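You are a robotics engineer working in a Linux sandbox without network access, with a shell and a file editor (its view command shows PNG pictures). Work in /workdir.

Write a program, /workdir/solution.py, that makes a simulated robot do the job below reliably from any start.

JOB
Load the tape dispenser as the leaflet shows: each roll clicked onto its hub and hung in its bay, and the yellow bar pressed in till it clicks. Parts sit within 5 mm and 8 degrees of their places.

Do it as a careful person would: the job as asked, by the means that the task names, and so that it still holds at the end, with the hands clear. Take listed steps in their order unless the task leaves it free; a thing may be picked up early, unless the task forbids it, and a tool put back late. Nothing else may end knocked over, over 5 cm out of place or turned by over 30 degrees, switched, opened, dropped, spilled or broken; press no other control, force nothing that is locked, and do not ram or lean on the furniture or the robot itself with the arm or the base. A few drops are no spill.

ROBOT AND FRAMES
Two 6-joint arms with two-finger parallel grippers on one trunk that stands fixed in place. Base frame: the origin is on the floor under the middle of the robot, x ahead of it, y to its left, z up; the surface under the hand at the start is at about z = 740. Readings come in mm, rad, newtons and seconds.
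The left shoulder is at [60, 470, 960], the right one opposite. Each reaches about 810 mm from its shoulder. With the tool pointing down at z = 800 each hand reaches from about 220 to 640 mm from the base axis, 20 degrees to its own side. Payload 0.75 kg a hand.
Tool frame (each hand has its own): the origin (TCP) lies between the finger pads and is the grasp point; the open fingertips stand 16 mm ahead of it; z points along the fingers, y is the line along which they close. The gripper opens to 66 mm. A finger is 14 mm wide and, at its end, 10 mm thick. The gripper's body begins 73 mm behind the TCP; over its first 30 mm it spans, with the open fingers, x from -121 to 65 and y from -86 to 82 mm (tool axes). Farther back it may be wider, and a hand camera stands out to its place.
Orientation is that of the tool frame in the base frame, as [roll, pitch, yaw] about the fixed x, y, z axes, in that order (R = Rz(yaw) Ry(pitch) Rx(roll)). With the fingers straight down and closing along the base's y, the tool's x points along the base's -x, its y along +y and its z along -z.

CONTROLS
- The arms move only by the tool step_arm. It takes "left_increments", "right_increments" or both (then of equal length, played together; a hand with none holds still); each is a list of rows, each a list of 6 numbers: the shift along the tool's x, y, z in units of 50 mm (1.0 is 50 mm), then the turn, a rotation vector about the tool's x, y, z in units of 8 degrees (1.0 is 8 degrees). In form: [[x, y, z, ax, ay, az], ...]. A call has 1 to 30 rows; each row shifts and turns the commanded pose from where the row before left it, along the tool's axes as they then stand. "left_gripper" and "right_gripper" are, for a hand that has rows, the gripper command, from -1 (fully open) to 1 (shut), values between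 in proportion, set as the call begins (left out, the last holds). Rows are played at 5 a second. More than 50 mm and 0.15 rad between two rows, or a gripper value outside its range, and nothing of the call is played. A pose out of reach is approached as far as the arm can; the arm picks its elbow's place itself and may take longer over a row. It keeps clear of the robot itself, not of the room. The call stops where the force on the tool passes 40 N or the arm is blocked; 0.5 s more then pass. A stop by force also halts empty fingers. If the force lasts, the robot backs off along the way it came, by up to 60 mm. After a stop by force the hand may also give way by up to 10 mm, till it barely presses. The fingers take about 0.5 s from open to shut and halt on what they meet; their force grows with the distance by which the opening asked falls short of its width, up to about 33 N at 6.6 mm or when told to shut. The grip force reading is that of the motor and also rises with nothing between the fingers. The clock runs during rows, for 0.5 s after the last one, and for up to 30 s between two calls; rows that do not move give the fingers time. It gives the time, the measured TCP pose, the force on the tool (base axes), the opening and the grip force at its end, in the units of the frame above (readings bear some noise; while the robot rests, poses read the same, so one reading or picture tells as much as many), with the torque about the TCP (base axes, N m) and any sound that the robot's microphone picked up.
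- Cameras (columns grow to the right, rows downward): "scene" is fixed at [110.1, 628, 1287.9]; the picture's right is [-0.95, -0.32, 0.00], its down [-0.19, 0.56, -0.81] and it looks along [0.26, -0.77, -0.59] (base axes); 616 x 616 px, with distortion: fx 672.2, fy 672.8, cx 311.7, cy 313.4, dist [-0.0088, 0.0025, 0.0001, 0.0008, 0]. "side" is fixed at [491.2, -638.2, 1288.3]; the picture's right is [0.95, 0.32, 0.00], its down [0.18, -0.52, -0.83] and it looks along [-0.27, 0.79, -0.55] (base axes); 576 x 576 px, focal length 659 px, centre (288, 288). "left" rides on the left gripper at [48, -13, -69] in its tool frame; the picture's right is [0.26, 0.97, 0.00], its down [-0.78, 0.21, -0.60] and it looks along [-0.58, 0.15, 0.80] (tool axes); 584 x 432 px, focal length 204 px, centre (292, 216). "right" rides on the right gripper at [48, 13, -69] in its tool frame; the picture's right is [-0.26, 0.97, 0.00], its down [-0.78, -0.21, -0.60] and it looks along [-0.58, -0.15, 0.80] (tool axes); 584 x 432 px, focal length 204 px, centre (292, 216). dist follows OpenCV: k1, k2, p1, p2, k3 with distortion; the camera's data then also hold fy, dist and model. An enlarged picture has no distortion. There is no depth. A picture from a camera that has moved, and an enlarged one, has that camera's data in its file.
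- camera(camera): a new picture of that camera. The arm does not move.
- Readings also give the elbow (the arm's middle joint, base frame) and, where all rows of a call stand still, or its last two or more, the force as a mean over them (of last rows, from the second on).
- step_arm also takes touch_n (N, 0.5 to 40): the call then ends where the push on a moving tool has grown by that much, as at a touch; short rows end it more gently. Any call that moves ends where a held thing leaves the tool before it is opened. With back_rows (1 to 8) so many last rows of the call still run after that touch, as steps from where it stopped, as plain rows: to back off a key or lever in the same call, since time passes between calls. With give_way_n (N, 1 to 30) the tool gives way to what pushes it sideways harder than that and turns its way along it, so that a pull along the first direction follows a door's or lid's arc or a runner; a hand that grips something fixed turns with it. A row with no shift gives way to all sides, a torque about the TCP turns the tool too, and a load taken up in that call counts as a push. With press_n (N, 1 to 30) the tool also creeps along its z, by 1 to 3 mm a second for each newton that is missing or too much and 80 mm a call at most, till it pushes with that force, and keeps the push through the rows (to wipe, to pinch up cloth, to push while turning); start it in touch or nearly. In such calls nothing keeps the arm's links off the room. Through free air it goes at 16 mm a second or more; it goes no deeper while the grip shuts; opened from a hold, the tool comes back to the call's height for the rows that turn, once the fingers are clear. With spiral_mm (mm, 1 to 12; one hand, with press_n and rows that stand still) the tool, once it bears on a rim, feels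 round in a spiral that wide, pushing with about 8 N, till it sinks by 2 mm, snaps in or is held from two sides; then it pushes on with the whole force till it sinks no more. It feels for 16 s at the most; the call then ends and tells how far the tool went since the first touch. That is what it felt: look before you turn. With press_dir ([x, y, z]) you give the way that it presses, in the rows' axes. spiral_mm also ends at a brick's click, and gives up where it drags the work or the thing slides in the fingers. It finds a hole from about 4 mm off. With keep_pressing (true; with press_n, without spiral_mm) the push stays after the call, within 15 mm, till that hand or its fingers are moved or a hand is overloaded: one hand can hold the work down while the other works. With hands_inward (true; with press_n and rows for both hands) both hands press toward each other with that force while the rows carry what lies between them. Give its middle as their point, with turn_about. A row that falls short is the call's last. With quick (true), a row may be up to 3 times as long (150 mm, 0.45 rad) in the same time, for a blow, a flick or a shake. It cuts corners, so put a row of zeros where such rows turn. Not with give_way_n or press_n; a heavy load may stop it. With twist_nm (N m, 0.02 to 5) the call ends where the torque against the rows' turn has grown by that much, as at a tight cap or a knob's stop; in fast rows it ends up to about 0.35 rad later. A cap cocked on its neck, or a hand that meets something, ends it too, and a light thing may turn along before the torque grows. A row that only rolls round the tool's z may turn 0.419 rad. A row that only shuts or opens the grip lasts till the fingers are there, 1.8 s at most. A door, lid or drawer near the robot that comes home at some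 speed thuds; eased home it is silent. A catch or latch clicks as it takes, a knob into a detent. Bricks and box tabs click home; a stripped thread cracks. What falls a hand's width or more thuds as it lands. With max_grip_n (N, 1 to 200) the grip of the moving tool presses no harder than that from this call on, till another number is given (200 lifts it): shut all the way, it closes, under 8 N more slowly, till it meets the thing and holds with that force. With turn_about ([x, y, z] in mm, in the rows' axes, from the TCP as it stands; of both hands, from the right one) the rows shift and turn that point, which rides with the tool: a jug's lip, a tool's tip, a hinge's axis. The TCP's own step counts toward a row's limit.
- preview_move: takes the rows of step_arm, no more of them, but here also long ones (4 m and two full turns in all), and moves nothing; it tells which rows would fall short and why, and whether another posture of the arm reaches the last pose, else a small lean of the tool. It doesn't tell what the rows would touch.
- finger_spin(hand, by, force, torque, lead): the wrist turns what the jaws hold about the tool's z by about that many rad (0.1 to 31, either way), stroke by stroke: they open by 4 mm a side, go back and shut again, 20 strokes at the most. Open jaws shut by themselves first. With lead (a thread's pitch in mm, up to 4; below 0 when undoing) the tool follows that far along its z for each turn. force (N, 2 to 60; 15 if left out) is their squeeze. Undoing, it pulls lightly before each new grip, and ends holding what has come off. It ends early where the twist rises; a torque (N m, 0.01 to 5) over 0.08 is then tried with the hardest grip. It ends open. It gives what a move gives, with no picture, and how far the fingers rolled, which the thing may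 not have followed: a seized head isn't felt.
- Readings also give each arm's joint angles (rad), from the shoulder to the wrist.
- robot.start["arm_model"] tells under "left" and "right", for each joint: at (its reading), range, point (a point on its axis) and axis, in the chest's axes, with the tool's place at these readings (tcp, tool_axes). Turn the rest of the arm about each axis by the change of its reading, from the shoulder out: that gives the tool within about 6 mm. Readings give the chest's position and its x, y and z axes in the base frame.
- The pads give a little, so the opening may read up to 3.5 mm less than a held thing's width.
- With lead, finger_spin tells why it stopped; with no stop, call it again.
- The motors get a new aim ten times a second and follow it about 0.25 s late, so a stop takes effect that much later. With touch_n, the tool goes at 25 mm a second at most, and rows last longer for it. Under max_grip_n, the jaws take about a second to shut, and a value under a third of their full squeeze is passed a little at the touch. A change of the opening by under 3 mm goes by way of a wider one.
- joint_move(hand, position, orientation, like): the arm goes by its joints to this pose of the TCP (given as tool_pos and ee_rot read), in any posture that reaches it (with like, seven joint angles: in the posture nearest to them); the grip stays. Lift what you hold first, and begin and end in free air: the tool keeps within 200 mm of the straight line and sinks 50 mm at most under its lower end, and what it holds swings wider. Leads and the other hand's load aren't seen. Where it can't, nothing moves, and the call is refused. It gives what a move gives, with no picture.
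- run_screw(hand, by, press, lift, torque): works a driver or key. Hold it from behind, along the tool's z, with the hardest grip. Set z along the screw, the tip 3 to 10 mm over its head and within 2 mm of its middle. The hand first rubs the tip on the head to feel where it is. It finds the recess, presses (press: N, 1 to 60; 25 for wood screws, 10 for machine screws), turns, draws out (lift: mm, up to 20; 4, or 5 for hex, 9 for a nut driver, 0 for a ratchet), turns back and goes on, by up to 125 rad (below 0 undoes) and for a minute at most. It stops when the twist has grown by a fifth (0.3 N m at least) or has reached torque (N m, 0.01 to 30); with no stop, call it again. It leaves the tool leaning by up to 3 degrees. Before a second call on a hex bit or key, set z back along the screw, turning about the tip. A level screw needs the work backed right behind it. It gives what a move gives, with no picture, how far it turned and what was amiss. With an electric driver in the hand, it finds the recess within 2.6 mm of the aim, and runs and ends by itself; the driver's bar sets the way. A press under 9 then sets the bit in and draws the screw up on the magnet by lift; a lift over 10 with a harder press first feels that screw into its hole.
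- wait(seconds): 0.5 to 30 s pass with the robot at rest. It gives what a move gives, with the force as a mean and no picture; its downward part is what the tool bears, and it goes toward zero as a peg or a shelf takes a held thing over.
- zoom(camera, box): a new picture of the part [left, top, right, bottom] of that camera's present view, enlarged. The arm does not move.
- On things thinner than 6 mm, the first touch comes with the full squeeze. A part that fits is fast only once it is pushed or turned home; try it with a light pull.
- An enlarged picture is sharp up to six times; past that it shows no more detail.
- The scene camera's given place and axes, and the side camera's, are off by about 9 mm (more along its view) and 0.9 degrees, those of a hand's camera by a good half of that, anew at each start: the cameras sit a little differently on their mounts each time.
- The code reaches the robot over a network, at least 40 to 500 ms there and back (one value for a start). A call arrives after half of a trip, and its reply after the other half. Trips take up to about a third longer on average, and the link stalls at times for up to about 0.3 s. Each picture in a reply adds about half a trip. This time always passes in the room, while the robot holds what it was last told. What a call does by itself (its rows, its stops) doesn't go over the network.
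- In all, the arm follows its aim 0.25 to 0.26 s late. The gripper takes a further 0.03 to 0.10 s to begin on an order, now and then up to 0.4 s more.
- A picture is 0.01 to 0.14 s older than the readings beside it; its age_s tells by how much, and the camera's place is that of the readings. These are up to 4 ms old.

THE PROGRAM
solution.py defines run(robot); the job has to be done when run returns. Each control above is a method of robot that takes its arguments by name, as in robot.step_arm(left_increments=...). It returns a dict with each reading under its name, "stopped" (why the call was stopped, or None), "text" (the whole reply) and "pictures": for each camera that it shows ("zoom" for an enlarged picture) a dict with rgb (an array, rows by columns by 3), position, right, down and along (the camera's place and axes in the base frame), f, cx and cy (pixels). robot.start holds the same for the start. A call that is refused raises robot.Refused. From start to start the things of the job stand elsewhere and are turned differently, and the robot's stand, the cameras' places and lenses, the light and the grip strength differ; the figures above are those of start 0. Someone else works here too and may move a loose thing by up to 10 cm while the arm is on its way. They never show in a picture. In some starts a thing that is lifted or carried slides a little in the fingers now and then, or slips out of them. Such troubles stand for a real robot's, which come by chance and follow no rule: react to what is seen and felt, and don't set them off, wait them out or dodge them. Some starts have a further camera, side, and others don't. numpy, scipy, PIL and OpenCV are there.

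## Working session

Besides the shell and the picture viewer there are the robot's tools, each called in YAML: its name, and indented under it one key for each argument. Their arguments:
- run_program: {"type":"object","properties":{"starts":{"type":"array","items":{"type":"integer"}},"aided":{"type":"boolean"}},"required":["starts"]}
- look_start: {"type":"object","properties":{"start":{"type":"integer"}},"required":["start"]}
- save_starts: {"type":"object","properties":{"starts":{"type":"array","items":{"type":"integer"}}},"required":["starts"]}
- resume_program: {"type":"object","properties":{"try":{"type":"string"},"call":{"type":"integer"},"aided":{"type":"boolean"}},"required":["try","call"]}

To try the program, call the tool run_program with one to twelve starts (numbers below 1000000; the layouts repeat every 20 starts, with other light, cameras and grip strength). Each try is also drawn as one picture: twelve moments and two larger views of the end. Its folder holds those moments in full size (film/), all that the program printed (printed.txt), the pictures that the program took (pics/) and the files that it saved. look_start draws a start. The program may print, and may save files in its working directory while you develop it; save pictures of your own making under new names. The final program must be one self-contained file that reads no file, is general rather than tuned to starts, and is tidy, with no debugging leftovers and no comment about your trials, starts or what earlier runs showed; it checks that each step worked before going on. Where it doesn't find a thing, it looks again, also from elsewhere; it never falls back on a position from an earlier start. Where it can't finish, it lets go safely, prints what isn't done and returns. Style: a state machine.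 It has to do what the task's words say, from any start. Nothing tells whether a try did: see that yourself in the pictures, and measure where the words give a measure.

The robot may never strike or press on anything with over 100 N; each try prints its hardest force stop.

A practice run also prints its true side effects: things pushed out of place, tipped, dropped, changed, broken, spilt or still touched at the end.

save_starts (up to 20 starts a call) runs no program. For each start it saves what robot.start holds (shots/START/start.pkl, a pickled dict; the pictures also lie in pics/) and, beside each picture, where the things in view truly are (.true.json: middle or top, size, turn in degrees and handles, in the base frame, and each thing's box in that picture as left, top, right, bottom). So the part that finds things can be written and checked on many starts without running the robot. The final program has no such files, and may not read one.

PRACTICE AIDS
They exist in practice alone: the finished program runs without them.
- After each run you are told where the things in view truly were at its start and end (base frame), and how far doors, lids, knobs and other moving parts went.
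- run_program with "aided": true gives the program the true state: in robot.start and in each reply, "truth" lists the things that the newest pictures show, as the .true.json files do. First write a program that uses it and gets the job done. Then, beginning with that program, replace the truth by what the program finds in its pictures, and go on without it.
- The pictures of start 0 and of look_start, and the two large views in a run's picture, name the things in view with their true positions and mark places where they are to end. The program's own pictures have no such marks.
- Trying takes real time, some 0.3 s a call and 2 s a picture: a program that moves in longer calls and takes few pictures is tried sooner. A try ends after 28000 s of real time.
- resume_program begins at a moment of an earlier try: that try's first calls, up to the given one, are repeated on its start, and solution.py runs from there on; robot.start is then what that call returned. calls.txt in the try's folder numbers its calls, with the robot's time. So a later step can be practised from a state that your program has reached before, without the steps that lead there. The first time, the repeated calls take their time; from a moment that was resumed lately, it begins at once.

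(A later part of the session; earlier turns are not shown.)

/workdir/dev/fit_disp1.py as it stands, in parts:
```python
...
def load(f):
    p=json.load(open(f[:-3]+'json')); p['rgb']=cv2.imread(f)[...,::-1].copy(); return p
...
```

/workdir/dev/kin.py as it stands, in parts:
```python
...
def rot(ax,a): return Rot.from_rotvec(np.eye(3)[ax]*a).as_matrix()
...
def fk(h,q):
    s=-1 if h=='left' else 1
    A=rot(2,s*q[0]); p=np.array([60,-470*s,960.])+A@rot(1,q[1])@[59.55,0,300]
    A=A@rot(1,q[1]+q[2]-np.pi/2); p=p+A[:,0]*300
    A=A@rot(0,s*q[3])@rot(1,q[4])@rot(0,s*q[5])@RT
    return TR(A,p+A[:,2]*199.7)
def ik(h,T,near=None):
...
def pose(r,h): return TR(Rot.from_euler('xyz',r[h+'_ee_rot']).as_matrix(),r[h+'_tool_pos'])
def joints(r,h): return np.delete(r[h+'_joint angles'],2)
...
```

```bash
cd /workdir; cat dev/ef.py; cat dev/fit_disp1.py; cat dev/fit_parts.py
```

```text
"""offline edge fitting used to measure the parts"""
import numpy as np, cv2
from scipy.spatial.transform import Rotation as Rot
def TR(R=None,p=(0,0,0)):
    T=np.eye(4); T[:3,3]=p
    if R is not None: T[:3,:3]=R
    return T
def rz(a): return Rot.from_euler('z',a,degrees=True).as_matrix()
def exp6(d): return TR(Rot.from_rotvec(d[3:]).as_matrix(),d[:3])
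def app(T,P): return P@T[:3,:3].T+T[:3,3]
def camT(p):
    R=np.array([p['right'],p['down'],p['along']],float).T
    u,_,v=np.linalg.svd(R); return TR(u@v,p['position'])
class Mesh:
    def __init__(s): s.V=[]; s.F=[]; s.M=[]
    def add(s,V,F):
        n=len(s.V); s.V+=[tuple(v) for v in V]; s.F+=[[i+n for i in f] for f in F]; return s
    def loft(s,rings,caps=True):
        m=len(rings[0]); F=[]
        for r in range(len(rings)-1):
            F+=[[r*m+i,r*m+(i+1)%m,(r+1)*m+(i+1)%m,(r+1)*m+i] for i in range(m)]
        if caps: F+=[list(range(m))[::-1],[(len(rings)-1)*m+i for i in range(m)]]
        return s.add([v for r in rings for v in r],F)
    def lathe(s,prof,n=60,caps=True):
        a=np.arange(n)*2*np.pi/n
        return s.loft([[(r*np.cos(t),r*np.sin(t),z) for t in a] for r,z in prof],caps)
    def mark(s,pts,normal,closed=True):
        n=len(s.V); s.V+=[tuple(v) for v in pts]; m=len(pts)
        s.M+=[(n+i,n+(i+1)%m,normal) for i in range(m if closed else m-1)]; return s
    def done(s,crease=25):
        s.V=V=np.array(s.V,float); N=[]; ed={}; tri=[]
        for k,f in enumerate(s.F):
            n=np.cross(V[f],V[f[1:]+f[:1]]).sum(0); N.append(n/(np.linalg.norm(n)+1e-12))
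            for a,b in zip(f,f[1:]+f[:1]): ed.setdefault((min(a,b),max(a,b)),[]).append(k)
            tri+=[(f[0],f[i],f[i+1],k) for i in range(1,len(f)-1)]
        N=np.array(N); s.tri=np.array(tri)[:,:3]; s.tn=N[np.array(tri)[:,3]]
        s.E=np.array(list(ed)+[m[:2] for m in s.M])
        s.na=np.array([N[f[0]] for f in ed.values()]+[m[2] for m in s.M],float)
        s.nb=np.array([N[f[-1]] for f in ed.values()]+[m[2] for m in s.M],float)
        s.sharp=((s.na*s.nb).sum(1)<np.cos(np.radians(crease)))|np.array([len(f)==1 for f in ed.values()]+[True]*len(s.M))
        return s
def hidden(P,mesh,T,eps=0.7):
    V=app(T,mesh.V); a,b,c=(V[mesh.tri[:,i]] for i in range(3)); n=mesh.tn@T[:3,:3].T
    h=(n*a).sum(1); k=h<0; a,b,c,n,h=a[k],b[k],c[k],n[k],h[k]
    s=[P@np.cross(u,v).T for u,v in((a,b),(b,c),(c,a))]
    w=((s[0]<0)&(s[1]<0)&(s[2]<0)).astype(int)-((s[0]>0)&(s[1]>0)&(s[2]>0))
    return (w*(P@n.T-h<-eps)).sum(1)>0
def project(p,P): return P[:,:2]/P[:,2:]*p['f']+[p['cx']-0.5,p['cy']-0.5]
def samples(p,mesh,T,step=5,occ=()):
    V=app(T,mesh.V); A,B=V[mesh.E[:,0]],V[mesh.E[:,1]]
    d=A/np.linalg.norm(A,axis=1)[:,None]
    fa=((mesh.na@T[:3,:3].T)*d).sum(1)<0; fb=((mesh.nb@T[:3,:3].T)*d).sum(1)<0
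    e=np.nonzero(((fa!=fb)|(fa&fb&mesh.sharp))&(A[:,2]>5)&(B[:,2]>5))[0]
    L=np.minimum(np.linalg.norm(project(p,A[e])-project(p,B[e]),axis=1),2000)/step
    c=np.cumsum(L); u=np.arange(0.5,c[-1]); i=np.searchsorted(c,u); t=1-(c[i]-u)/L[i]; e=e[i]
    P=A[e]+(B-A)[e]*t[:,None]; uv=project(p,P); h,w=p['rgb'].shape[:2]
    ok=(uv>3).all(1)&(uv[:,0]<w-4)&(uv[:,1]<h-4); e,t,P,uv=e[ok],t[ok],P[ok],uv[ok]
    ok=~hidden(P,mesh,T)
    for m,To in occ: ok&=~hidden(P,m,To)
    e,t,P,uv=e[ok],t[ok],P[ok],uv[ok]
    tg=project(p,P+1e-3*(B-A)[e])-uv; tg/=np.linalg.norm(tg,axis=1)[:,None]
    return e,t,uv,np.c_[-tg[:,1],tg[:,0]]
def profiles(p,uv,n,L):
    if 'flt' not in p: p['flt']=cv2.GaussianBlur(p['rgb'].astype(np.float32),(0,0),0.7)
    d=np.arange(-L-1,L+1.1,0.5); tg=np.c_[n[:,1],-n[:,0]]; I=0
    for k in(-2,-1,0,1,2):
        q=(uv+k*tg)[:,None]+d[None,:,None]*n[:,None]
        I=I+cv2.remap(p['flt'],q[...,0].astype(np.float32),q[...,1].astype(np.float32),cv2.INTER_LINEAR,borderMode=cv2.BORDER_REPLICATE)/5
    g=np.linalg.norm(I[:,3:-1]-I[:,1:-3],axis=2)/(I[:,2:-2].mean(2)+30)
    return d[2:-2],g
def match(p,uv,n,sig):
    d,g=profiles(p,uv,n,int(3*sig+2))
    pk=np.zeros_like(g,bool); pk[:,1:-1]=(g[:,1:-1]>=g[:,:-2])&(g[:,1:-1]>g[:,2:])
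    sub=np.zeros_like(g); sub[:,1:-1]=0.25*(g[:,2:]-g[:,:-2])/np.maximum(2*g[:,1:-1]-g[:,2:]-g[:,:-2],1e-6)
    D=d+np.clip(sub,-.25,.25); w=pk*g**2/(g**2+0.12**2)*np.exp(-0.5*(D/sig)**2)*(0.2+g/(g.max(1,keepdims=True)+1e-9))
    W=w.sum(1); return (w*D).sum(1)/(W+1e-9),W/(W+0.15)
def bundle(build,par,free,views,sigs=(6,4,3,2,2,1.5,1,1,0.8,0.8),ps=2.0,posesig=(10,10,10,.03,.03,.03),groups=None):
    groups=groups or list(range(len(views)))
    """views: list of [pic,T_cam_obj,(extra kwargs)]"""
    par=dict(par)
    for sig in sigs:
        J=[];r=[];nf=len(free); cache={}
        for k,v in enumerate(views):
            p,T=v[:2]; kw=v[2] if len(v)>2 else {}
            key=tuple(sorted(kw.items()))
            if key not in cache: cache[key]=(build(par,**kw).done(),[np.array(build({**par,f:par[f]+0.01},**kw).V,float) for f in free])
            m,Vs=cache[key]
            e,t,uv,n=samples(p,m,T); d,w=match(p,uv,n,sig)
            pt=lambda V:V[m.E[e,0]]*(1-t[:,None])+V[m.E[e,1]]*t[:,None]
            j=np.zeros((len(e),nf+6*len(views)))
            for i,V in enumerate(Vs): j[:,i]=((project(p,app(T,pt(V)))-uv)*n).sum(1)/0.01
            for i in range(6): j[:,nf+6*groups[k]+i]=((project(p,app(T@exp6(np.eye(6)[i]*1e-4),pt(m.V)))-uv)*n).sum(1)/1e-4
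            J.append(j*np.sqrt(w)[:,None]/sig); r.append(d*np.sqrt(w)/sig)
        J=np.vstack(J); r=np.concatenate(r)
        H=J.T@J+np.diag(1/np.r_[[ps]*nf,np.tile(posesig,len(views))]**2)
        x=np.linalg.solve(H,J.T@r)
        for i,f in enumerate(free): par[f]+=x[i]
        for k,v in enumerate(views): v[1]=v[1]@exp6(x[nf+6*groups[k]:][:6])
    sd=np.sqrt(np.diag(np.linalg.inv(H)))[:nf]
    return par,dict(zip(free,sd))
def draw(p,mesh,T,sc=1,occ=()):
    im=cv2.resize(np.ascontiguousarray(p['rgb'][...,::-1]),None,fx=sc,fy=sc,interpolation=cv2.INTER_CUBIC)
    e,t,uv,n=samples(p,mesh,T,4,occ)
    for u in uv: cv2.circle(im,tuple(np.round(((u+.5)*sc-.5)*16).astype(int)),10,(0,255,255),-1,cv2.LINE_AA,4)
    return im
def shift(p,mesh,T,R=50):
    """2D search, returns T turned so that the model lies on the picture"""
    e,t,uv,n=samples(p,mesh,T,5)
    f=cv2.GaussianBlur(p['rgb'].astype(np.float32),(0,0),2.0); b=f.mean(2,keepdims=True)+30
    gx=cv2.Sobel(f,-1,1,0)/8/b; gy=cv2.Sobel(f,-1,0,1)/8/b
    gx=np.pad(gx,((R,R),(R,R),(0,0)));gy=np.pad(gy,((R,R),(R,R),(0,0)));S=0
    for (u,v),(a,c) in zip(np.round(uv).astype(int),n):
        g=np.linalg.norm(gx[v:v+2*R+1,u:u+2*R+1]*a+gy[v:v+2*R+1,u:u+2*R+1]*c,axis=2); S=S+g/(g+0.04)
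    v,u=np.unravel_index(S.argmax(),S.shape); T=T.copy(); T[:2,3]+=np.array([u-R,v-R])*T[2,3]/p['f']; return T
import sys; sys.path.insert(0,'dev')
from ef import *; import pickle,json
def rect(x0,x1,y0,y1,z): return [(x0,y0,z),(x1,y0,z),(x1,y1,z),(x0,y1,z)]
def rrect(x,y,r,z):
    return [(sx*(x-r)+r*np.cos(a),sy*(y-r)+r*np.sin(a),z) for k,(sx,sy) in enumerate([(1,1),(-1,1),(-1,-1),(1,-1)]) for a in np.radians([0,30,60,90])+k*np.pi/2]
def build(q):
    globals().update(q); m=Mesh()
    r=br
    m.loft([rrect(66-r*(1-np.sin(a)),80-r*(1-np.sin(a)),r*np.sin(a)+.05,z0+r*s*np.cos(a)) for z0,s,A in((r,-1,(0,22.5,45,67.5,90)),(hb-r,1,(90,67.5,45,22.5,0))) for a in np.radians(A)])
    m.loft([rect(px0,px1,py0,py1,z) for z in(hb,ph)])
    half=[(a_,hb),(b,H),(c,H),(d,h1),(d,h3),(d2,h2)]
    prof=[(yc+y,z) for y,z in half]+[(yc-y,z) for y,z in half[::-1]]
    for w in(w0,w1,w2,w3): m.loft([[(x,y,z) for y,z in prof] for x in(w-t/2,w+t/2)])
    for x in(sx0,sx1): m.mark(rect(x-sw,x+sw,sy-sh,sy+sh,ph),(0,0,1))
    return m
par=dict(hb=14,br=4,px0=-59,px1=59,py0=-75.5,py1=-53.5,ph=62,w0=-57.3,w1=-17.6,w2=5.8,w3=57.6,t=6,yc=18,a_=50,b=22.3,c=13,d=6.5,d2=3,h1=78,h3=68,h2=64,H=90,sx0=-42,sx1=42,sy=-64.5,sw=6,sh=6)
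def load(f):
    p=json.load(open(f[:-3]+'json')); p['rgb']=cv2.imread(f)[...,::-1].copy(); return p
if __name__=='__main__':
    vs=pickle.load(open('/tmp/dv.pkl','rb'))
    m=build(par).done()
    Z18=pickle.load(open('runs/004_start18/zooms.pkl','rb'))
    for p,c_,yaw in[(load('runs/002_start5/pics/001_zoom.png'),(481,51),-89),(load('runs/002_start5/pics/005_zoom.png'),(481,51),-89),(Z18[6][3],(404,62),86)]:
        T=np.linalg.inv(camT(p))@TR(rz(yaw),c_+(740,)); vs.append([p,shift(p,m,T,70)])
    par,sd=bundle(build,par,[],vs,sigs=(5,4,3,2,2))
    par,sd=bundle(build,par,[k for k in par if k!='H'],vs,sigs=(3,3,2,2,2,1.5,1.5,1,1,1))
    print({k:(round(v,1)) for k,v in par.items()})
    m=build(par).done()
    ims=[cv2.resize(draw(v[0],m,v[1],1.5),(924,924)) for v in vs]
    cv2.imwrite('/tmp/z.png',np.vstack([np.hstack([ims[0],ims[2]]),np.hstack([ims[3],ims[4]])]))
    pickle.dump((par,vs),open('dev/disp.pkl','wb'))
import sys; sys.path.insert(0,'dev')
from ef import *; import pickle,json
from fit_disp1 import rect,rrect
Z=pickle.load(open('runs/004_start0/zooms.pkl','rb'))+pickle.load(open('runs/004_start18/zooms.pkl','rb'))
def hub(q,extra=0):
    globals().update(q); e=extra
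    return Mesh().lathe([(ra,0),(ra,zf0),(rf,zf0),(rf,zf1),(rd,zf1),(rd,zc+e),(rt,zt+e),(ri,zt+e),(ri,zr+e),(ra,zr+e),(ra,54.5+e),(ra-.5,55.5+e),(ra-1.5,56+e)])
def roll(q,h=24):
    globals().update(q)
    return Mesh().lathe([(rin,0),(ro,0),(ro,h+dh),(rin,h+dh),(rin,0)],caps=False)
def bar(q):
    globals().update(q); r=rb
    m=Mesh().loft([rrect(bx-r*(1-np.sin(a)),by-r*(1-np.sin(a)),r*np.sin(a)+.05,z0+r*s*np.cos(a)) for z0,s,A in((zb+r,-1,(0,22.5,45,67.5,90)),(zT-r,1,(90,67.5,45,22.5,0))) for a in np.radians(A)])
    for x in(-40,40): m.loft([rect(x-pw,x+pw,-pw,pw,z) for z in(0,zb)])
    return m.mark(rect(-mx,mx,-my,my,26),(0,0,1))
ims=[]
def go(names,build,par,free,kw):
    vs=[]
    for cam,n,t,p in Z:
        if n in names:
            T=np.linalg.inv(camT(p))@TR(rz(t['yaw']),t['centre'][:2]+[t['foot_top_z'][0]])
            vs.append([p,shift(p,build(par,**kw[n]).done(),T,110),kw[n]])
    bundle(build,par,[],vs,sigs=(8,6,4,3),posesig=(10,10,10,.003,.003,.003))
    par,sd=bundle(build,par,free,vs,sigs=(5,4,3,3,2,2,2,1.5,1.5,1,1,1),posesig=(5,5,5,.002,.002,.002))
    print(names,{k:(round(v,1)) for k,v in par.items()})
    for v in vs[:2] if len(vs)<5 else (vs[0],vs[2],vs[3],vs[5]): ims.append(cv2.resize(draw(v[0],build(par,**v[2]).done(),v[1]),(500,500),interpolation=cv2.INTER_AREA))
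P=dict(ra=6,zf0=14,zf1=16,rf=42.5,rd=37.7,zc=38,rt=34,zt=42,ri=31,zr=40)
go(['narrow hub','wide hub'],hub,P,[k for k in P if k!='rf'],{'narrow hub':{},'wide hub':{'extra':12}})
go(['kraft tape roll'],roll,dict(rin=38,ro=51,dh=0),['rin','dh'],{'kraft tape roll':{'h':36}})
go(['double-sided tape roll'],roll,dict(rin=38,ro=49,dh=0),['rin','dh'],{'double-sided tape roll':{}})
P=dict(rb=2,bx=58,by=9,zb=10,zT=25.5,pw=4.7,mx=55,my=6.5)
go(['tape rest bar'],bar,P,[k for k in P if k!='bx'],{'tape rest bar':{}})
ims=ims[:4]+[ims[4],ims[6]]+ims[8:]
cv2.imwrite('/tmp/z.png',np.vstack([np.hstack(ims[:4]),np.hstack(ims[4:8])]))
```

```bash
cd /workdir; cat dev/fit_fing.py; cat dev/an3.py; cat dev/exp3.py; cat tools/m.py
```

```text
import sys; sys.path.insert(0,'dev')
from ef import *; import pickle,ef
from kin import pose
np.set_printoptions(linewidth=220,suppress=True,precision=2)
ZB=-28
def build(q,op=65.8):
    globals().update(q); m=Mesh()
    for s in(1,-1):
        y=lambda v:s*(op/2+v)
        tip=[(x0,y(p0),16),(x1,y(p0),16),(x1,y(t0),16),(x0,y(t0),16)]
        back=[(xb,y(p1),ZB),(xa,y(p1),ZB),(xa+da,y(ta),ZB),(xb,y(tb),ZB)]
        n=len(m.V); m.add(tip+back,[[0,1,2,3][::s],[0,4,5,1][::s],[1,5,6,2][::s],[2,6,7,3][::s],[3,7,4,0][::s]])
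        m.mark([(wb,y(p1),ZB),(wx,y(p0+(p1-p0)*(16-wz)/(16-ZB)),wz),(wa,y(p1),ZB)],(0,-s,0),closed=False)
    return m
done0=Mesh.done
def done(s,crease=25):
    done0(s,crease); k=~((s.V[s.E[:,0],2]==ZB)&(s.V[s.E[:,1],2]==ZB)); s.E,s.na,s.nb,s.sharp=s.E[k],s.na[k],s.nb[k],s.sharp[k]; return s
Mesh.done=done
par=dict(x0=-1.5,x1=8.3,p0=0,p1=0,t0=1,xa=16,xb=-28,da=0,ta=16,tb=16,wb=-18,wa=8,wx=1,wz=3)
def coarse(p,m,T,R=12):
    best=None
    f=cv2.GaussianBlur(p['rgb'].astype(np.float32),(0,0),2.0); b=f.mean(2,keepdims=True)+30
    gx=cv2.Sobel(f,-1,1,0)/8/b; gy=cv2.Sobel(f,-1,0,1)/8/b
    e,t,uv,n=samples(p,m,T,8); P=app(T,m.V[m.E[e,0]]*(1-t[:,None])+m.V[m.E[e,1]]*t[:,None])
    g=np.arange(-R,R+.1,1.); D=np.stack(np.meshgrid(g,g,g),-1).reshape(-1,3)
    Q=P[None]+D[:,None]; u=np.round(project(p,Q.reshape(-1,3))).astype(int); u=np.clip(u,0,[f.shape[1]-1,f.shape[0]-1])
    G=np.linalg.norm(gx[u[:,1],u[:,0]].reshape(len(D),-1,3)*n[None,:,:1]+gy[u[:,1],u[:,0]].reshape(len(D),-1,3)*n[None,:,1:],axis=2)
    S=(G/(G+.08)).mean(1); T=T.copy(); T[:3,3]+=D[S.argmax()]; return T
if __name__=='__main__':
    out=pickle.load(open('runs/007_start0/log.pkl','rb')); vs=[]; 
    for tag,p,X,op in out:
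        if tag=='finger':
            T=np.linalg.inv(camT(p))@X; vs.append([p,shift(p,build(par,op).done(),T,100),{'op':op}])
    ns=len(vs); T0=[]
    for s in range(20):
        d=pickle.load(open(f'shots/{s}/start.pkl','rb'))
        for h in('left','right'):
            p=d['pictures'][h]; T=np.linalg.inv(camT(p))@pose(d,h); T0.append(T); vs.append([p,coarse(p,build(par).done(),T),{'op':65.8}])
    for it in range(2):
        bundle(build,par,[],vs,sigs=(6,4,3),posesig=(5,5,5,.001,.001,.001))
        par,sd=bundle(build,par,[k for k in par if k not in('x1','p0')],vs,sigs=(6,5,4,3,3,2,2,1.5,1.5,1,1,1),posesig=(5,5,5,.001,.001,.001))
        print({k:round(float(v),1) for k,v in par.items()})
        if it==0:
            for v,T in zip(vs[ns:],T0): v[1]=coarse(v[0],build(par).done(),T)
    D=np.array([(lambda E:np.r_[np.linalg.inv(v[1])[:3,3]-np.linalg.inv(T)[:3,3],np.degrees(Rot.from_matrix(E[:3,:3]).as_rotvec())])(np.linalg.inv(v[1])@T) for v,T in zip(vs[ns:],T0)])
    print(D[:2]); print(D[::2].mean(0),D[1::2].mean(0),D.std(0),np.abs(D).max(0))
    ims=[cv2.resize(draw(v[0],build(par,**v[2]).done(),v[1]),(500,500)) for v in vs[:4]]+[cv2.resize(draw(v[0],build(par,**v[2]).done(),v[1],2)[200:700,330:830],(500,500)) for v in vs[ns:ns+4]]
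    cv2.imwrite('/tmp/z.png',np.vstack([np.hstack(ims[:4]),np.hstack(ims[4:])]))
import sys; sys.path.insert(0,'dev')
from kin import *
from ef import exp6
from scipy.optimize import least_squares
np.set_printoptions(linewidth=220,suppress=True,precision=2)
out=pickle.load(open(sys.argv[1]+'/fit.pkl','rb'))
def log6(T): return np.r_[T[:3,3],Rot.from_matrix(T[:3,:3]).as_rotvec()]
def grav(h,q):
    # unit gravity moments per joint from forearm+hand masses (kg*m)
    def U(q):
        s=-1 if h=='left' else 1
        e=(rot(1,q[1])@[59.55,0,300])[2]; T=fk(h,q); w=T[2,3]-T[2,2]*199.7-960
        return (0.8*e*.7+0.8*(e+w)/2+0.3*w+0.85*(w+110*T[2,2]-15*T[2,0]))/1000*9.81
    return np.array([(U(q+1e-4*np.eye(6)[i])-U(q))/1e-4 for i in range(6)])
for h in('left','right'):
    L=[l for l in out if l['h']==h and l['q']>.62]; L=[l for i,l in enumerate(L) if l['tag']=='rand' or i%4==0]
    X=[pose(l['r'],h) for l in L]; Q=[ik(h,x,joints(l['r'],h)) for x,l in zip(X,L)]; G=[grav(h,q) for q in Q]
    K=np.mean([np.linalg.inv(x)@l['C'] for x,l in zip(X,L)],0)
    print(h,'mount spread',np.abs([np.linalg.inv(x)@l['C']-K for x,l in zip(X,L)]).max(0)[:3].ravel()); print(K[:3].round(4).tolist())
    for name,free in dict(off=[0,1,2,3,4,5],sag=[0,1,2,3,4,5,7,8,9,10],sag_base=[0,1,2,3,4,5,7,8,9,10,*range(18,24)],sag_sc=[0,1,2,3,4,5,7,8,9,10,*range(18,30)]).items():
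        free=list(free)+list(range(12,18))
        def res(y):
            x=np.zeros(30); x[free]=y; r=[]
            for l,q,g,xx in zip(L,Q,G,X):
                C=exp6(x[18:21].tolist()+[0]*3)@TR(p=(373,8,740))@exp6([0,0,0,*x[21:24]])@TR(p=(-373,-8,-740))@fk(h,q+x[:6]+x[6:12]*g+x[24:30]*q)@np.linalg.inv(xx)@l['C']@exp6(x[12:18])
                E=log6(np.linalg.inv(C@TR(p=(0,0,200)))@l['Ct']@TR(p=(0,0,200))); r+=[E*[1,1,1,200,200,200]]
            return np.r_[np.ravel(r),x/np.array([.1]*6+[.1]*6+[20]*3+[.05]*3+[5]*3+[.02]*3+[.05]*6)*.3]
        s=least_squares(res,np.zeros(len(free)),x_scale='jac'); x=np.zeros(30); x[free]=s.x; r=s.fun[:-30].reshape(-1,6)
        print(name,'rms',r.std(0),'off',np.degrees(x[:6]),'sag',np.degrees(x[7:11]),'cam',x[12:15],np.degrees(x[15:18]),'base',x[18:21],np.degrees(x[21:24]),x[24:]*100)
    print('G',np.mean(G,0),np.std(G,0))
def proj(p,X):
    d=np.array(X,float)-p['position']; z=d@p['along']
    return p['cx']+p['f']*(d@p['right'])/z, p['cy']+p['f']*(d@p['down'])/z, z
def run(robot):
    log=[]; L=Arm(robot,'left',log); R=Arm(robot,'right',log); out=[]
    L.to(ik('left',TR(rot(1,-.9)@DOWN,[450,250,1050]),L.c))
    sp=robot.start['pictures']['side']
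    def zz(X,r,tag):
        u,v,z=proj(sp,X); k=r*sp['f']/z
        p=robot.zoom(camera='side',box=[int(max(0,u-k)),int(max(0,v-k)),int(min(576,u+k)),int(min(576,v+k))])['pictures']['zoom']
        out.append((tag,p,pose(R.r,'right'),R.r['right_opening']))
    for a,tilt in((.3,0),(.3+np.pi/2,0),(.3-np.pi/2,0),(-.5,0),(.3-np.pi/2,-.6),(.3,-.6)):
        Rm=rot(0,tilt)@rot(2,a)@DOWN
        T=TR(Rm,[400,-200,960]); q=ik('right',T,R.c)
        if q is None or (np.abs(q)>3).any(): continue
        R.to(q,still=2); zz(T[:3,3]-T[:3,2]*25,70,'finger'); zz(T[:3,3]-T[:3,2]*90,150,'hand')
    R.to(ik('right',TR(rot(1,-.9)@DOWN,[450,-250,1050]),R.c))
    for A in(L,R):
        for g in(-1,-.3,.4,1):
            A.to(A.c,still=5,**{A.h+'_gripper':g})
            out.append((A.h,robot.camera(camera=A.h)['pictures'][A.h],pose(A.r,A.h),A.r[A.h+'_opening']))
            out.append((A.h+'z',robot.zoom(camera=A.h,box=[190,120,400,275])['pictures']['zoom'],pose(A.r,A.h),A.r[A.h+'_opening']))
            print(g,A.r[A.h+'_opening'],A.r[A.h+'_gripper_force'])
    pickle.dump(out,open('log.pkl','wb'))
import sys,cv2,numpy as np
# usage: m.py out cols scale files...
out,cols,sc=sys.argv[1],int(sys.argv[2]),float(sys.argv[3])
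ims=[cv2.imread(f) for f in sys.argv[4:]]
ims=[cv2.resize(i,None,fx=sc,fy=sc,interpolation=cv2.INTER_AREA if sc<1 else cv2.INTER_CUBIC) for i in ims]
H=max(i.shape[0] for i in ims);W=max(i.shape[1] for i in ims)
rows=(len(ims)+cols-1)//cols
M=np.zeros((rows*H,cols*W,3),np.uint8)
for k,(i,f) in enumerate(zip(ims,sys.argv[4:])):
    i=i.copy(); cv2.putText(i,f.split('/')[-1][:-4],(3,12),0,0.4,(0,255,255),1)
    M[k//cols*H:k//cols*H+i.shape[0],k%cols*W:k%cols*W+i.shape[1]]=i
cv2.imwrite(out,M)
```

View /workdir/start0/pics/000_scene.png

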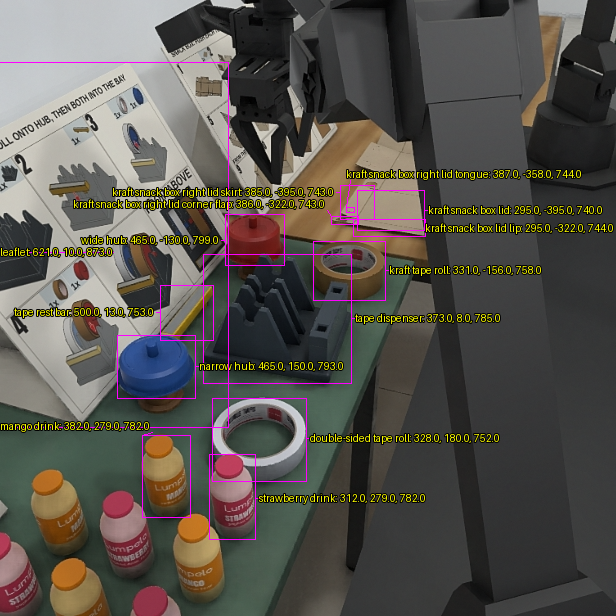

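```bash
cd /workdir; python tools/m.py /tmp/z.png 2 1 shots/0/pics/*_left.png shots/0/pics/*_right.png shots/0/pics/*_side.png shots/0/pics/*_scene.png; ls shots/0/pics; cat shots/0/pics/*scene.true.json | head -c 2500; python - <<'E'
import pickle
d=pickle.load(open('/workdir/shots/0/start.pkl','rb'))
print([k for k in d]); print({k:(v if k!='rgb' else v.shape) for k,v in d['pictures']['scene'].items()})
E
```

```text
000_left.json
000_left.png
000_left.true.json
000_right.json
000_right.png
000_right.true.json
000_scene.json
000_scene.png
000_scene.true.json
000_side.json
000_side.png
000_side.true.json
{"time_s": 0.0, "things": [{"name": "tape dispenser", "centre": [373.0, 8.0, 785.0], "size": [132.0, 160.0, 90.0], "yaw": -85.0, "tilt": 0, "foot_top_z": [740.0, 830.0], "box": [203, 254, 351, 383]}, {"name": "narrow hub", "centre": [465.0, 150.0, 793.0], "size": [85.0, 85.0, 56.0], "yaw": -90.0, "tilt": 0, "foot_top_z": [765.0, 821.0], "box": [117, 335, 195, 398]}, {"name": "wide hub", "centre": [465.0, -130.0, 799.0], "size": [85.0, 85.0, 68.0], "yaw": -90.0, "tilt": 0, "foot_top_z": [765.0, 833.0], "box": [225, 214, 284, 265]}, {"name": "double-sided tape roll", "centre": [328.0, 180.0, 752.0], "size": [98.0, 98.0, 24.0], "yaw": -80.0, "tilt": 0, "foot_top_z": [740.0, 764.0], "box": [212, 398, 306, 481]}, {"name": "kraft tape roll", "centre": [331.0, -156.0, 758.0], "size": [102.0, 102.0, 36.0], "yaw": -79.0, "tilt": 0, "foot_top_z": [740.0, 776.0], "box": [313, 241, 385, 300]}, {"name": "tape rest bar", "centre": [500.0, 13.0, 753.0], "size": [116.0, 18.0, 26.0], "yaw": -89.0, "tilt": 0, "foot_top_z": [740.0, 766.0], "box": [160, 285, 213, 340]}, {"name": "kraft snack box right lid corner flap", "centre": [386.0, -322.0, 743.0], "handles": [[397.0, -321.0, 744.0]],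 "moves": "turns", "axis": [0.0, -0.98, -0.21], "pivot": [369.0, -321.0, 744.0], "now": -0.0, "shut_open": [90.0, 0.0], "box": [331, 216, 358, 224]}, {"name": "kraft snack box lid lip", "centre": [295.0, -322.0, 744.0], "moves": "turns", "axis": [1.0, 0.0, 0.0], "pivot": [295.0, -336.0, 740.0], "now": 12.0, "shut_open": [90.0, 0.0], "box": [353, 219, 425, 236]}, {"name": "leaflet", "centre": [621.0, 10.0, 873.0], "size": [420.0, 193.0, 265.0], "yaw": -90.0, "tilt": 0, "foot_top_z": [740.0, 1005.0], "box": [-2, 62, 228, 427]}, {"name": "kraft snack box right lid tongue", "centre": [387.0, -358.0, 744.0], "moves": "turns", "axis": [0.0, 1.0, 0.0], "pivot": [393.0, -358.0, 745.0], "now": -0.0, "shut_open": [36.0, 0.0], "box": [346, 207, 354, 212]}, {"name": "strawberry drink", "centre": [312.0, 279.0, 782.0], "size": [38.0, 38.0, 84.0], "yaw": -20.0, "tilt": 0, "foot_top_z": [740.0, 824.0], "box": [209, 454, 255, 539]}, {"name": "mango drink", "centre": [382.0, 279.0, 782.0], "size": [38.0, 38.0, 84.0], "yaw": -20.0, "tilt": 0, "foot_top_z": [740.0, 824.0], "box": [142, 435, 190, 517]}, {"name": "kraft snack box right lid skirt", "centre": [385.0, -395.0, 743.0], "moves": "turns", "axis": [0.0, -1.0, 0.0], "pivot": [371.0, -394.0, 740.0], "now": 12.0, "shut_open": [90.0, 0.0], "box": [340, 185, ['stopped', 'text', 'time', 'left_tool_pos', 'left_ee_rot', 'left_force', 'left_moment', 'left_opening', 'left_gripper_force', 'left_joint angles', 'left_elbow', 'right_tool_pos', 'right_ee_rot', 'right_force', 'right_moment', 'right_opening', 'right_gripper_force', 'right_joint angles', 'right_elbow', 'chest position', 'chest axes', 'pictures', 'arm_model']
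{'position': array([ 110.1,  628. , 1287.9]), 'right': array([-0.9472, -0.3205,  0.    ]), 'down': array([-0.1878,  0.555 , -0.8103]), 'along': array([ 0.2597, -0.7676, -0.586 ]), 'f': 672.2, 'cx': 311.7, 'cy': 313.4, 'fy': 672.8, 'dist': array([-0.0088,  0.0025,  0.0001,  0.0008,  0.    ]), 'model': 'radial', 'age_s': 0.086, 'rgb': (616, 616, 3)}
```

View /tmp/z.png

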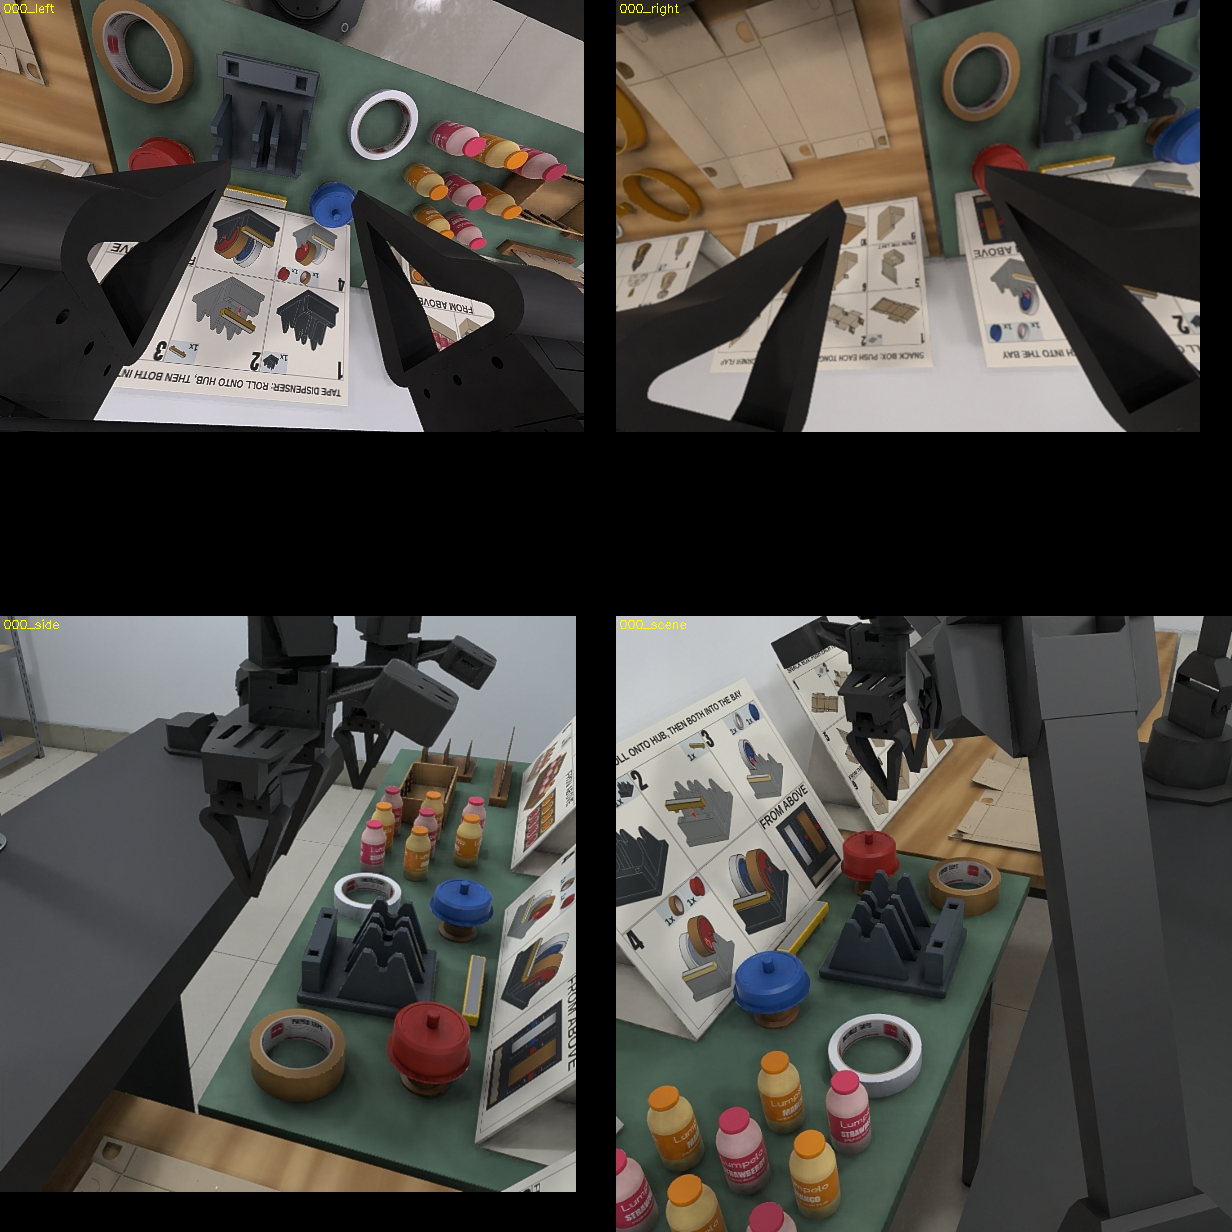

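```bash
cd /workdir; cat > dev/an5.py <<'E'
import sys; sys.path.insert(0,'dev')
from kin import *
np.set_printoptions(linewidth=220,suppress=True,precision=2)
def jac(h,q):
    T=fk(h,q); J=[]
    for i in range(6):
        U=fk(h,q+1e-5*np.eye(6)[i]); J.append(np.r_[(U[:3,3]-T[:3,3])/1000,Rot.from_matrix(U[:3,:3]@T[:3,:3].T).as_rotvec()]/1e-5)
    return np.array(J).T
def gterms(h,q):
    def U(q):
        e=(rot(1,q[1])@[59.55,0,300])[2]; T=fk(h,q); w=T[2,3]-T[2,2]*199.7-960
        return np.array([e,w,100*T[2,2],100*T[2,0]])/1000*9.81
    return np.array([(U(q+1e-4*np.eye(6)[i])-U(q))/1e-4 for i in range(6)])
for run in('005','006'):
  log=pickle.load(open(f'runs/{run}_start0/log.pkl','rb'))
  for h in('left','right'):
    L=[l for l in log if l['h']==h]
    if len(L)<20: continue
    Q=np.array([ik(h,pose(l['r'],h),joints(l['r'],h)) for l in L]); C=np.array([l['c'] for l in L])
    tau=np.array([jac(h,q).T@np.r_[l['r'][h+'_force'],l['r'][h+'_moment']] for l,q in zip(L,Q)])
    G=np.array([gterms(h,q) for q in Q])
    for j in range(6):
        A=np.c_[tau[:,j],np.ones(len(L)),G[:,j]]*1.0
        x,*_=np.linalg.lstsq(A.T@A+np.diag([0,0,1e-3,1e-3,1e-3,1e-3]),A.T@((C-Q)[:,j]*1000),rcond=None)
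        print(run,h,len(L),j,'mrad/Nm,const,grav',x,'res',((C-Q)[:,j]*1000-A@x).std().round(2),'tau sd',tau[:,j].std().round(2),'range',np.percentile(tau[:,j],[5,95]))
E
python dev/an5.py; python - <<'E'
import pickle,sys,numpy as np
sys.path.insert(0,'/workdir/dev')
from kin import *
for s in range(20):
    d=pickle.load(open(f'/workdir/shots/{s}/start.pkl','rb'))
    print(s,d['chest position'],np.round(d['chest axes'][0],4),[ (round(np.linalg.norm(fk(h,joints(d,h))[:3,3]-d[h+'_tool_pos']),1),d['pictures'][h]['f'],'dist' in d['pictures'][h],d['pictures'][h]['rgb'].shape[:2],d[h+'_tool_pos']) for h in('left','right')])
print(d['arm_model']['left'])
E
```

```text
0 [-0.1, 0.0, 960.1] [1.e+00 4.e-04 0.e+00] [(np.float64(0.7), 203.6, False, (432, 584), [349.6, 47.7, 1011.0]), (np.float64(0.5), 203.6, False, (432, 584), [338.8, -244.9, 1053.3])]
1 [-0.1, -0.0, 960.0] [1.e+00 4.e-04 0.e+00] [(np.float64(0.6), 203.6, False, (432, 584), [412.3, 297.2, 1017.3]), (np.float64(0.5), 203.6, False, (432, 584), [347.9, -46.1, 964.1])]
2 [-0.1, 0.0, 960.0] [1. 0. 0.] [(np.float64(0.5), 203.6, False, (432, 584), [325.9, 137.6, 1005.0]), (np.float64(0.5), 203.6, False, (432, 584), [326.4, -134.2, 989.6])]
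3 [-0.1, -0.0, 960.0] [1. 0. 0.] [(np.float64(0.6), 203.6, False, (432, 584), [275.7, 88.1, 1070.3]), (np.float64(0.8), 203.6, False, (432, 584), [262.5, -122.3, 1076.1])]
4 [-0.1, -0.0, 960.0] [1.e+00 4.e-04 0.e+00] [(np.float64(0.1), 203.6, False, (432, 584), [353.2, 223.1, 1054.8]), (np.float64(0.8), 203.6, False, (432, 584), [336.8, -104.3, 1038.7])]
5 [0.1, -0.1, 960.1] [1.e+00 4.e-04 0.e+00] [(np.float64(0.3), 203.6, False, (432, 584), [326.3, 137.4, 1024.4]), (np.float64(0.6), 203.6, False, (432, 584), [271.8, -97.9, 1059.9])]
6 [0.2, -0.0, 960.1] [1. 0. 0.] [(np.float64(0.7), 203.6, False, (432, 584), [347.9, 61.8, 1002.1]), (np.float64(0.5), 203.6, False, (432, 584), [366.1, -337.8, 989.2])]
7 [-0.1, -0.1, 960.0] [1.e+00 4.e-04 0.e+00] [(np.float64(0.3), 203.6, False, (432, 584), [302.1, 185.2, 1092.8]), (np.float64(0.5), 203.6, False, (432, 584), [336.2, -106.4, 1027.5])]
8 [0.0, 0.0, 959.9] [1. 0. 0.] [(np.float64(0.6), 203.6, False, (432, 584), [346.7, 66.8, 1000.5]), (np.float64(0.3), 203.6, False, (432, 584), [364.5, -204.0, 1045.2])]
9 [-0.1, 0.2, 960.1] [1. 0. 0.] [(np.float64(0.5), 203.6, False, (432, 584), [277.7, 83.2, 1074.3]), (np.float64(0.3), 203.6, False, (432, 584), [306.7, -176.1, 1073.0])]
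10 [0.1, -0.0, 960.0] [1. 0. 0.] [(np.float64(0.5), 203.6, False, (432, 584), [364.4, 203.9, 1018.1]), (np.float64(0.1), 203.6, False, (432, 584), [331.7, -122.0, 1043.6])]
11 [-0.2, 0.1, 960.1] [1. 0. 0.] [(np.float64(0.3), 203.6, False, (432, 584), [328.5, 130.3, 1024.6]), (np.float64(0.3), 203.6, False, (432, 584), [318.8, -152.8, 1032.3])]
12 [0.0, -0.1, 959.9] [1. 0. 0.] [(np.float64(0.6), 203.6, False, (432, 584), [337.4, 106.0, 1029.1]), (np.float64(0.7), 203.6, False, (432, 584), [373.7, -184.8, 1005.1])]
13 [-0.1, -0.1, 960.0] [1. 0. 0.] [(np.float64(0.2), 203.6, False, (432, 584), [319.3, 152.9, 1057.6]), (np.float64(0.2), 203.6, False, (432, 584), [265.2, -115.3, 1072.2])]
14 [0.1, -0.1, 960.0] [1.e+00 4.e-04 0.e+00] [(np.float64(0.5), 203.6, False, (432, 584), [340.8, 90.8, 998.0]), (np.float64(0.7), 203.6, False, (432, 584), [344.3, -237.7, 1082.0])]
15 [0.1, -0.2, 959.9] [1.e+00 4.e-04 0.e+00] [(np.float64(0.3), 203.6, False, (432, 584), [308.9, 173.3, 1058.9]), (np.float64(1.0), 203.6, False, (432, 584), [336.4, -106.4, 1035.9])]
16 [0.0, -0.0, 960.0] [1.e+00 4.e-04 0.e+00] [(np.float64(0.3), 203.6, False, (432, 584), [329.9, 127.4, 1016.3]), (np.float64(0.7), 203.6, False, (432, 584), [390.8, -143.6, 965.4])]
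17 [-0.1, -0.0, 960.0] [1. 0. 0.] [(np.float64(0.6), 203.6, False, (432, 584), [311.1, 169.3, 1064.0]), (np.float64(0.3), 203.6, False, (432, 584), [342.5, -80.7, 965.2])]
18 [0.0, -0.2, 960.0] [1. 0. 0.] [(np.float64(0.7), 203.6, False, (432, 584), [316.8, 157.9, 1029.8]), (np.float64(0.7), 203.6, False, (432, 584), [376.9, -179.5, 996.4])]
19 [0.1, 0.2, 959.9] [1.e+00 4.e-04 0.e+00] [(np.float64(0.7), 203.6, False, (432, 584), [346.9, 59.5, 965.1]), (np.float64(0.1), 203.6, False, (432, 584), [330.8, -256.4, 1083.6])]
{'at': [0.96011, 0.54437, 0.00017, 1.09711, 0.00175, 1.52367, 0.95417], 'range': [[-3.05433, 3.05433], [-1.81514, 1.22173], [0.0, 0.0], [0.03491, 3.10669], [-3.05433, 3.05433], [-1.8326, 2.19911], [-3.05433, 3.05433]], 'point': [[60.0, 470.0, -48.0], [60.0, 470.0, 0.0], [60.0, 470.0, 0.0], [178.3, 301.0, 225.8], [292.7, 137.6, 211.7], [349.9, 55.8, 204.6], [348.4, 57.8, 99.9]], 'axis': [[0.0, 0.0, -1.0], [0.8192, 0.5735, 0.0], [0.0, 0.0, 0.0], [0.8192, 0.5735, 0.0], [-0.5721, 0.8172, 0.0706], [0.8191, 0.5736, -0.0017], [0.0149, -0.0183, 0.9997]], 'slides': [False, False, False, False, False, False, False], 'tcp': [347.0, 59.5, 4.9], 'tool_axes': [[-0.9999, 0.0048, 0.0142], [0.005, 0.9998, 0.0183], [-0.0141, 0.0183, -0.9997]]}Traceback (most recent call last):
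  File "/workdir/dev/an5.py", line 17, in <module>
    L=[l for l in log if l['h']==h]
                         ~^^^^^
KeyError: 'h'
```

```bash
cd /workdir; ls runs/007_start0/pics | tail -20; python tools/m.py /tmp/z.png 2 0.9 $(ls runs/007_start0/pics/*_left.png | tail -4)
```

```text
038_left.json
038_left.png
039_zoom.json
039_zoom.png
042_right.json
042_right.png
043_zoom.json
043_zoom.png
045_right.json
045_right.png
046_zoom.json
046_zoom.png
049_right.json
049_right.png
050_zoom.json
050_zoom.png
052_right.json
052_right.png
053_zoom.json
053_zoom.png
```

View /tmp/z.png

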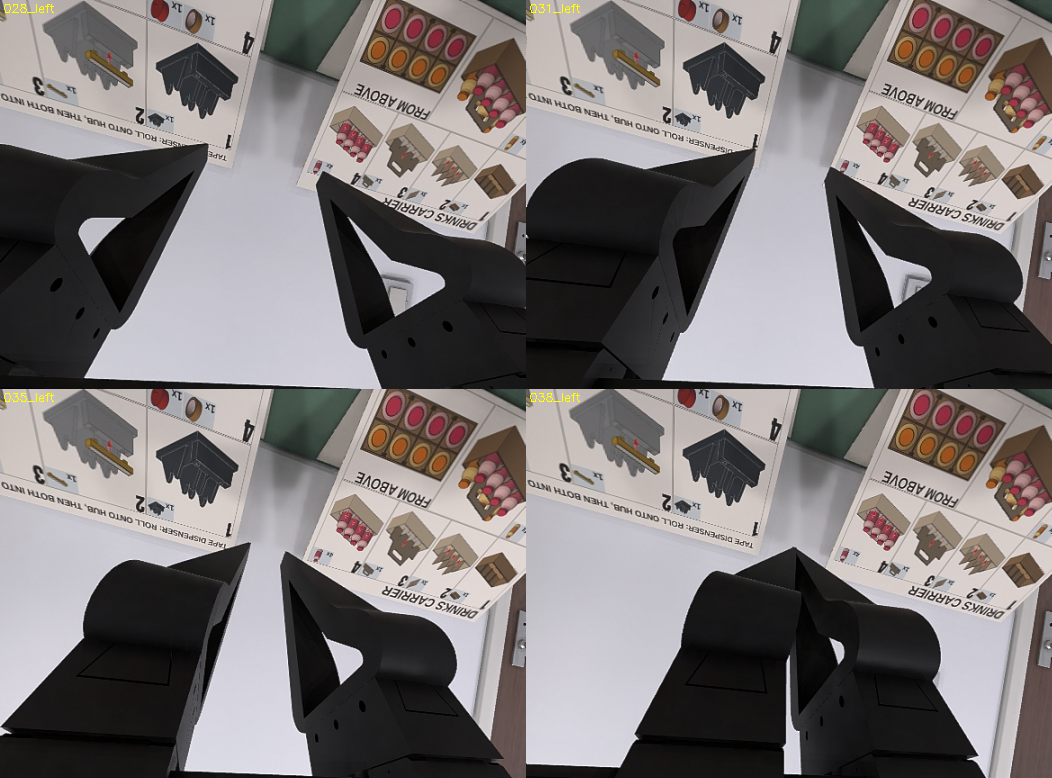

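```bash
cd /workdir; cat dev/exp2.py; sed -i "s/for run in('005','006'):/for run in('006',):/" dev/an5.py; python dev/an5.py; python - <<'E'
import pickle
l=pickle.load(open('/workdir/runs/006_start0/log.pkl','rb'))
print(len(l)); print(l[5]['r']['text']); print({k:v for k,v in l[5]['r'].items() if k!='text'})
l=pickle.load(open('/workdir/runs/005_start0/log.pkl','rb')); print(l[0].keys())
E
```

```text
def run(robot):
    log=[]; A=Arm(robot,'left',log)
    def rec(tag,r): A.r=r; log.append(dict(h='left',tag=tag,c=A.c.copy(),r={k:v for k,v in r.items() if k!='pictures'}))
    for p in([398,8,920],[380,150,900]):
        q0=ik('left',TR(DOWN,p),A.c)
        A.to(q0,'go')
        for i in range(4): rec('wait',robot.wait(seconds=.5))
        for i in range(3): rec('zero',robot.step_arm(left_increments=[[0]*6]))
        T=fk('left',q0); rec('jm',robot.joint_move(hand='left',position=[float(v) for v in T[:3,3]],orientation=[float(v) for v in Rot.from_matrix(T[:3,:3]).as_euler('xyz')]))
        for i in range(2): rec('wait',robot.wait(seconds=.5))
        q=q0.copy()
        for i in range(3):
            q[4]+=.012; A.to(q,'w')
            for i in range(3): rec('wait',robot.wait(seconds=.5))
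        for i in range(12):
            T=fk('left',q); T[2,3]-=3; q=ik('left',T,q); A.to(q,'down',still=3)
    pickle.dump(log,open('log.pkl','wb'))
006 left 70 0 mrad/Nm,const,grav [-1.79 -2.19  0.    0.   -0.    0.  ] res 1.1 tau sd 0.27 range [-0.38  0.55]
006 left 70 1 mrad/Nm,const,grav [  -0.05  657.39 -254.89  214.89  -29.41 -253.49] res 4.73 tau sd 1.01 range [-1.82  1.45]
006 left 70 2 mrad/Nm,const,grav [   2.31  148.6    -0.     36.56 -257.48  -50.84] res 6.31 tau sd 1.43 range [-2.08  2.6 ]
006 left 70 3 mrad/Nm,const,grav [  0.09   3.43   0.    -0.   -56.17  -4.84] res 0.9 tau sd 0.09 range [-0.13  0.19]
006 left 70 4 mrad/Nm,const,grav [ -3.63  21.96  -0.     0.    83.34 -47.52] res 4.15 tau sd 1.16 range [-1.53  2.41]
006 left 70 5 mrad/Nm,const,grav [  4.6   -3.77   0.     0.     0.   -24.93] res 1.49 tau sd 0.03 range [-0.    0.08]
70
time: 8.0
left_tool_pos: [396.1, 6.1, 922.2]
left_ee_rot: [-3.141, -0.002, 3.14]
left_force: [-6.8, 7.9, -1.5]
left_mean force: [-6.82, 8.9, -1.18]
left_moment: [0.03, -0.01, 0.04]
left_opening: 65.8
left_gripper_force: 0.0
left_joint angles: [0.944, 0.92, 0.0, 0.559, 0.002, 1.665, 0.941]
left_elbow: [219.9, 249.1, 1092.0]
right_tool_pos: [338.7, -245.0, 1053.5]
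right_ee_rot: [-3.129, -0.016, -3.138]
right_force: [-0.4, -0.4, 0.0]
right_mean force: [-0.52, -0.04, -0.63]
right_moment: [0.01, -0.05, -0.06]
right_opening: 65.9
right_gripper_force: 0.0
right_joint angles: [0.679, 0.009, 0.0, 1.583, 0.002, 1.571, 0.675]
right_elbow: [104.2, -430.0, 1257.5]
left joints allow a turn about the tool's z of: [3.84, -2.094]
chest position: [-0.1, 0.0, 960.1]
chest axes: [[1.0, 0.0, 0.0], [0.0, 1.0, 0.0], [0.0, 0.0, 1.0]]
{'stopped': None, 'time': 8.0, 'left_tool_pos': [396.1, 6.1, 922.2], 'left_ee_rot': [-3.141, -0.002, 3.14], 'left_force': [-6.8, 7.9, -1.5], 'left_mean force': [-6.82, 8.9, -1.18], 'left_moment': [0.03, -0.01, 0.04], 'left_opening': 65.8, 'left_gripper_force': 0.0, 'left_joint angles': [0.944, 0.92, 0.0, 0.559, 0.002, 1.665, 0.941], 'left_elbow': [219.9, 249.1, 1092.0], 'right_tool_pos': [338.7, -245.0, 1053.5], 'right_ee_rot': [-3.129, -0.016, -3.138], 'right_force': [-0.4, -0.4, 0.0], 'right_mean force': [-0.52, -0.04, -0.63], 'right_moment': [0.01, -0.05, -0.06], 'right_opening': 65.9, 'right_gripper_force': 0.0, 'right_joint angles': [0.679, 0.009, 0.0, 1.583, 0.002, 1.571, 0.675], 'right_elbow': [104.2, -430.0, 1257.5], "left joints allow a turn about the tool's z of": [3.84, -2.094], 'chest position': [-0.1, 0.0, 960.1], 'chest axes': [[1.0, 0.0, 0.0], [0.0, 1.0, 0.0], [0.0, 0.0, 1.0]]}
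dict_keys(['tape dispenser', 'narrow hub', 'wide hub', 'double-sided tape roll', 'kraft tape roll', 'tape rest bar', 'kraft snack box right lid corner flap', 'kraft snack box lid lip', 'leaflet', 'kraft snack box right lid tongue', 'strawberry drink', 'mango drink', 'kraft snack box right lid skirt', 'kraft snack box left lid corner flap', 'kraft snack box lid', 'kraft snack box left lid tongue'])
```

```bash
cd /workdir; cat > /tmp/a.py <<'E'
import cv2,json,numpy as np
ims=[]
for s in range(20):
    for h in('left','right'):
        im=cv2.imread(f'shots/{s}/pics/000_{h}.png')[:260]
        if (s+(h=='left'))%2: ims.append(cv2.resize(im,None,fx=.6,fy=.6,interpolation=cv2.INTER_AREA))
cv2.imwrite('/tmp/z.png',np.vstack([np.hstack(ims[i:i+4]) for i in range(0,20,4)]))
E
python /tmp/a.py
```

```text
(no output)
```

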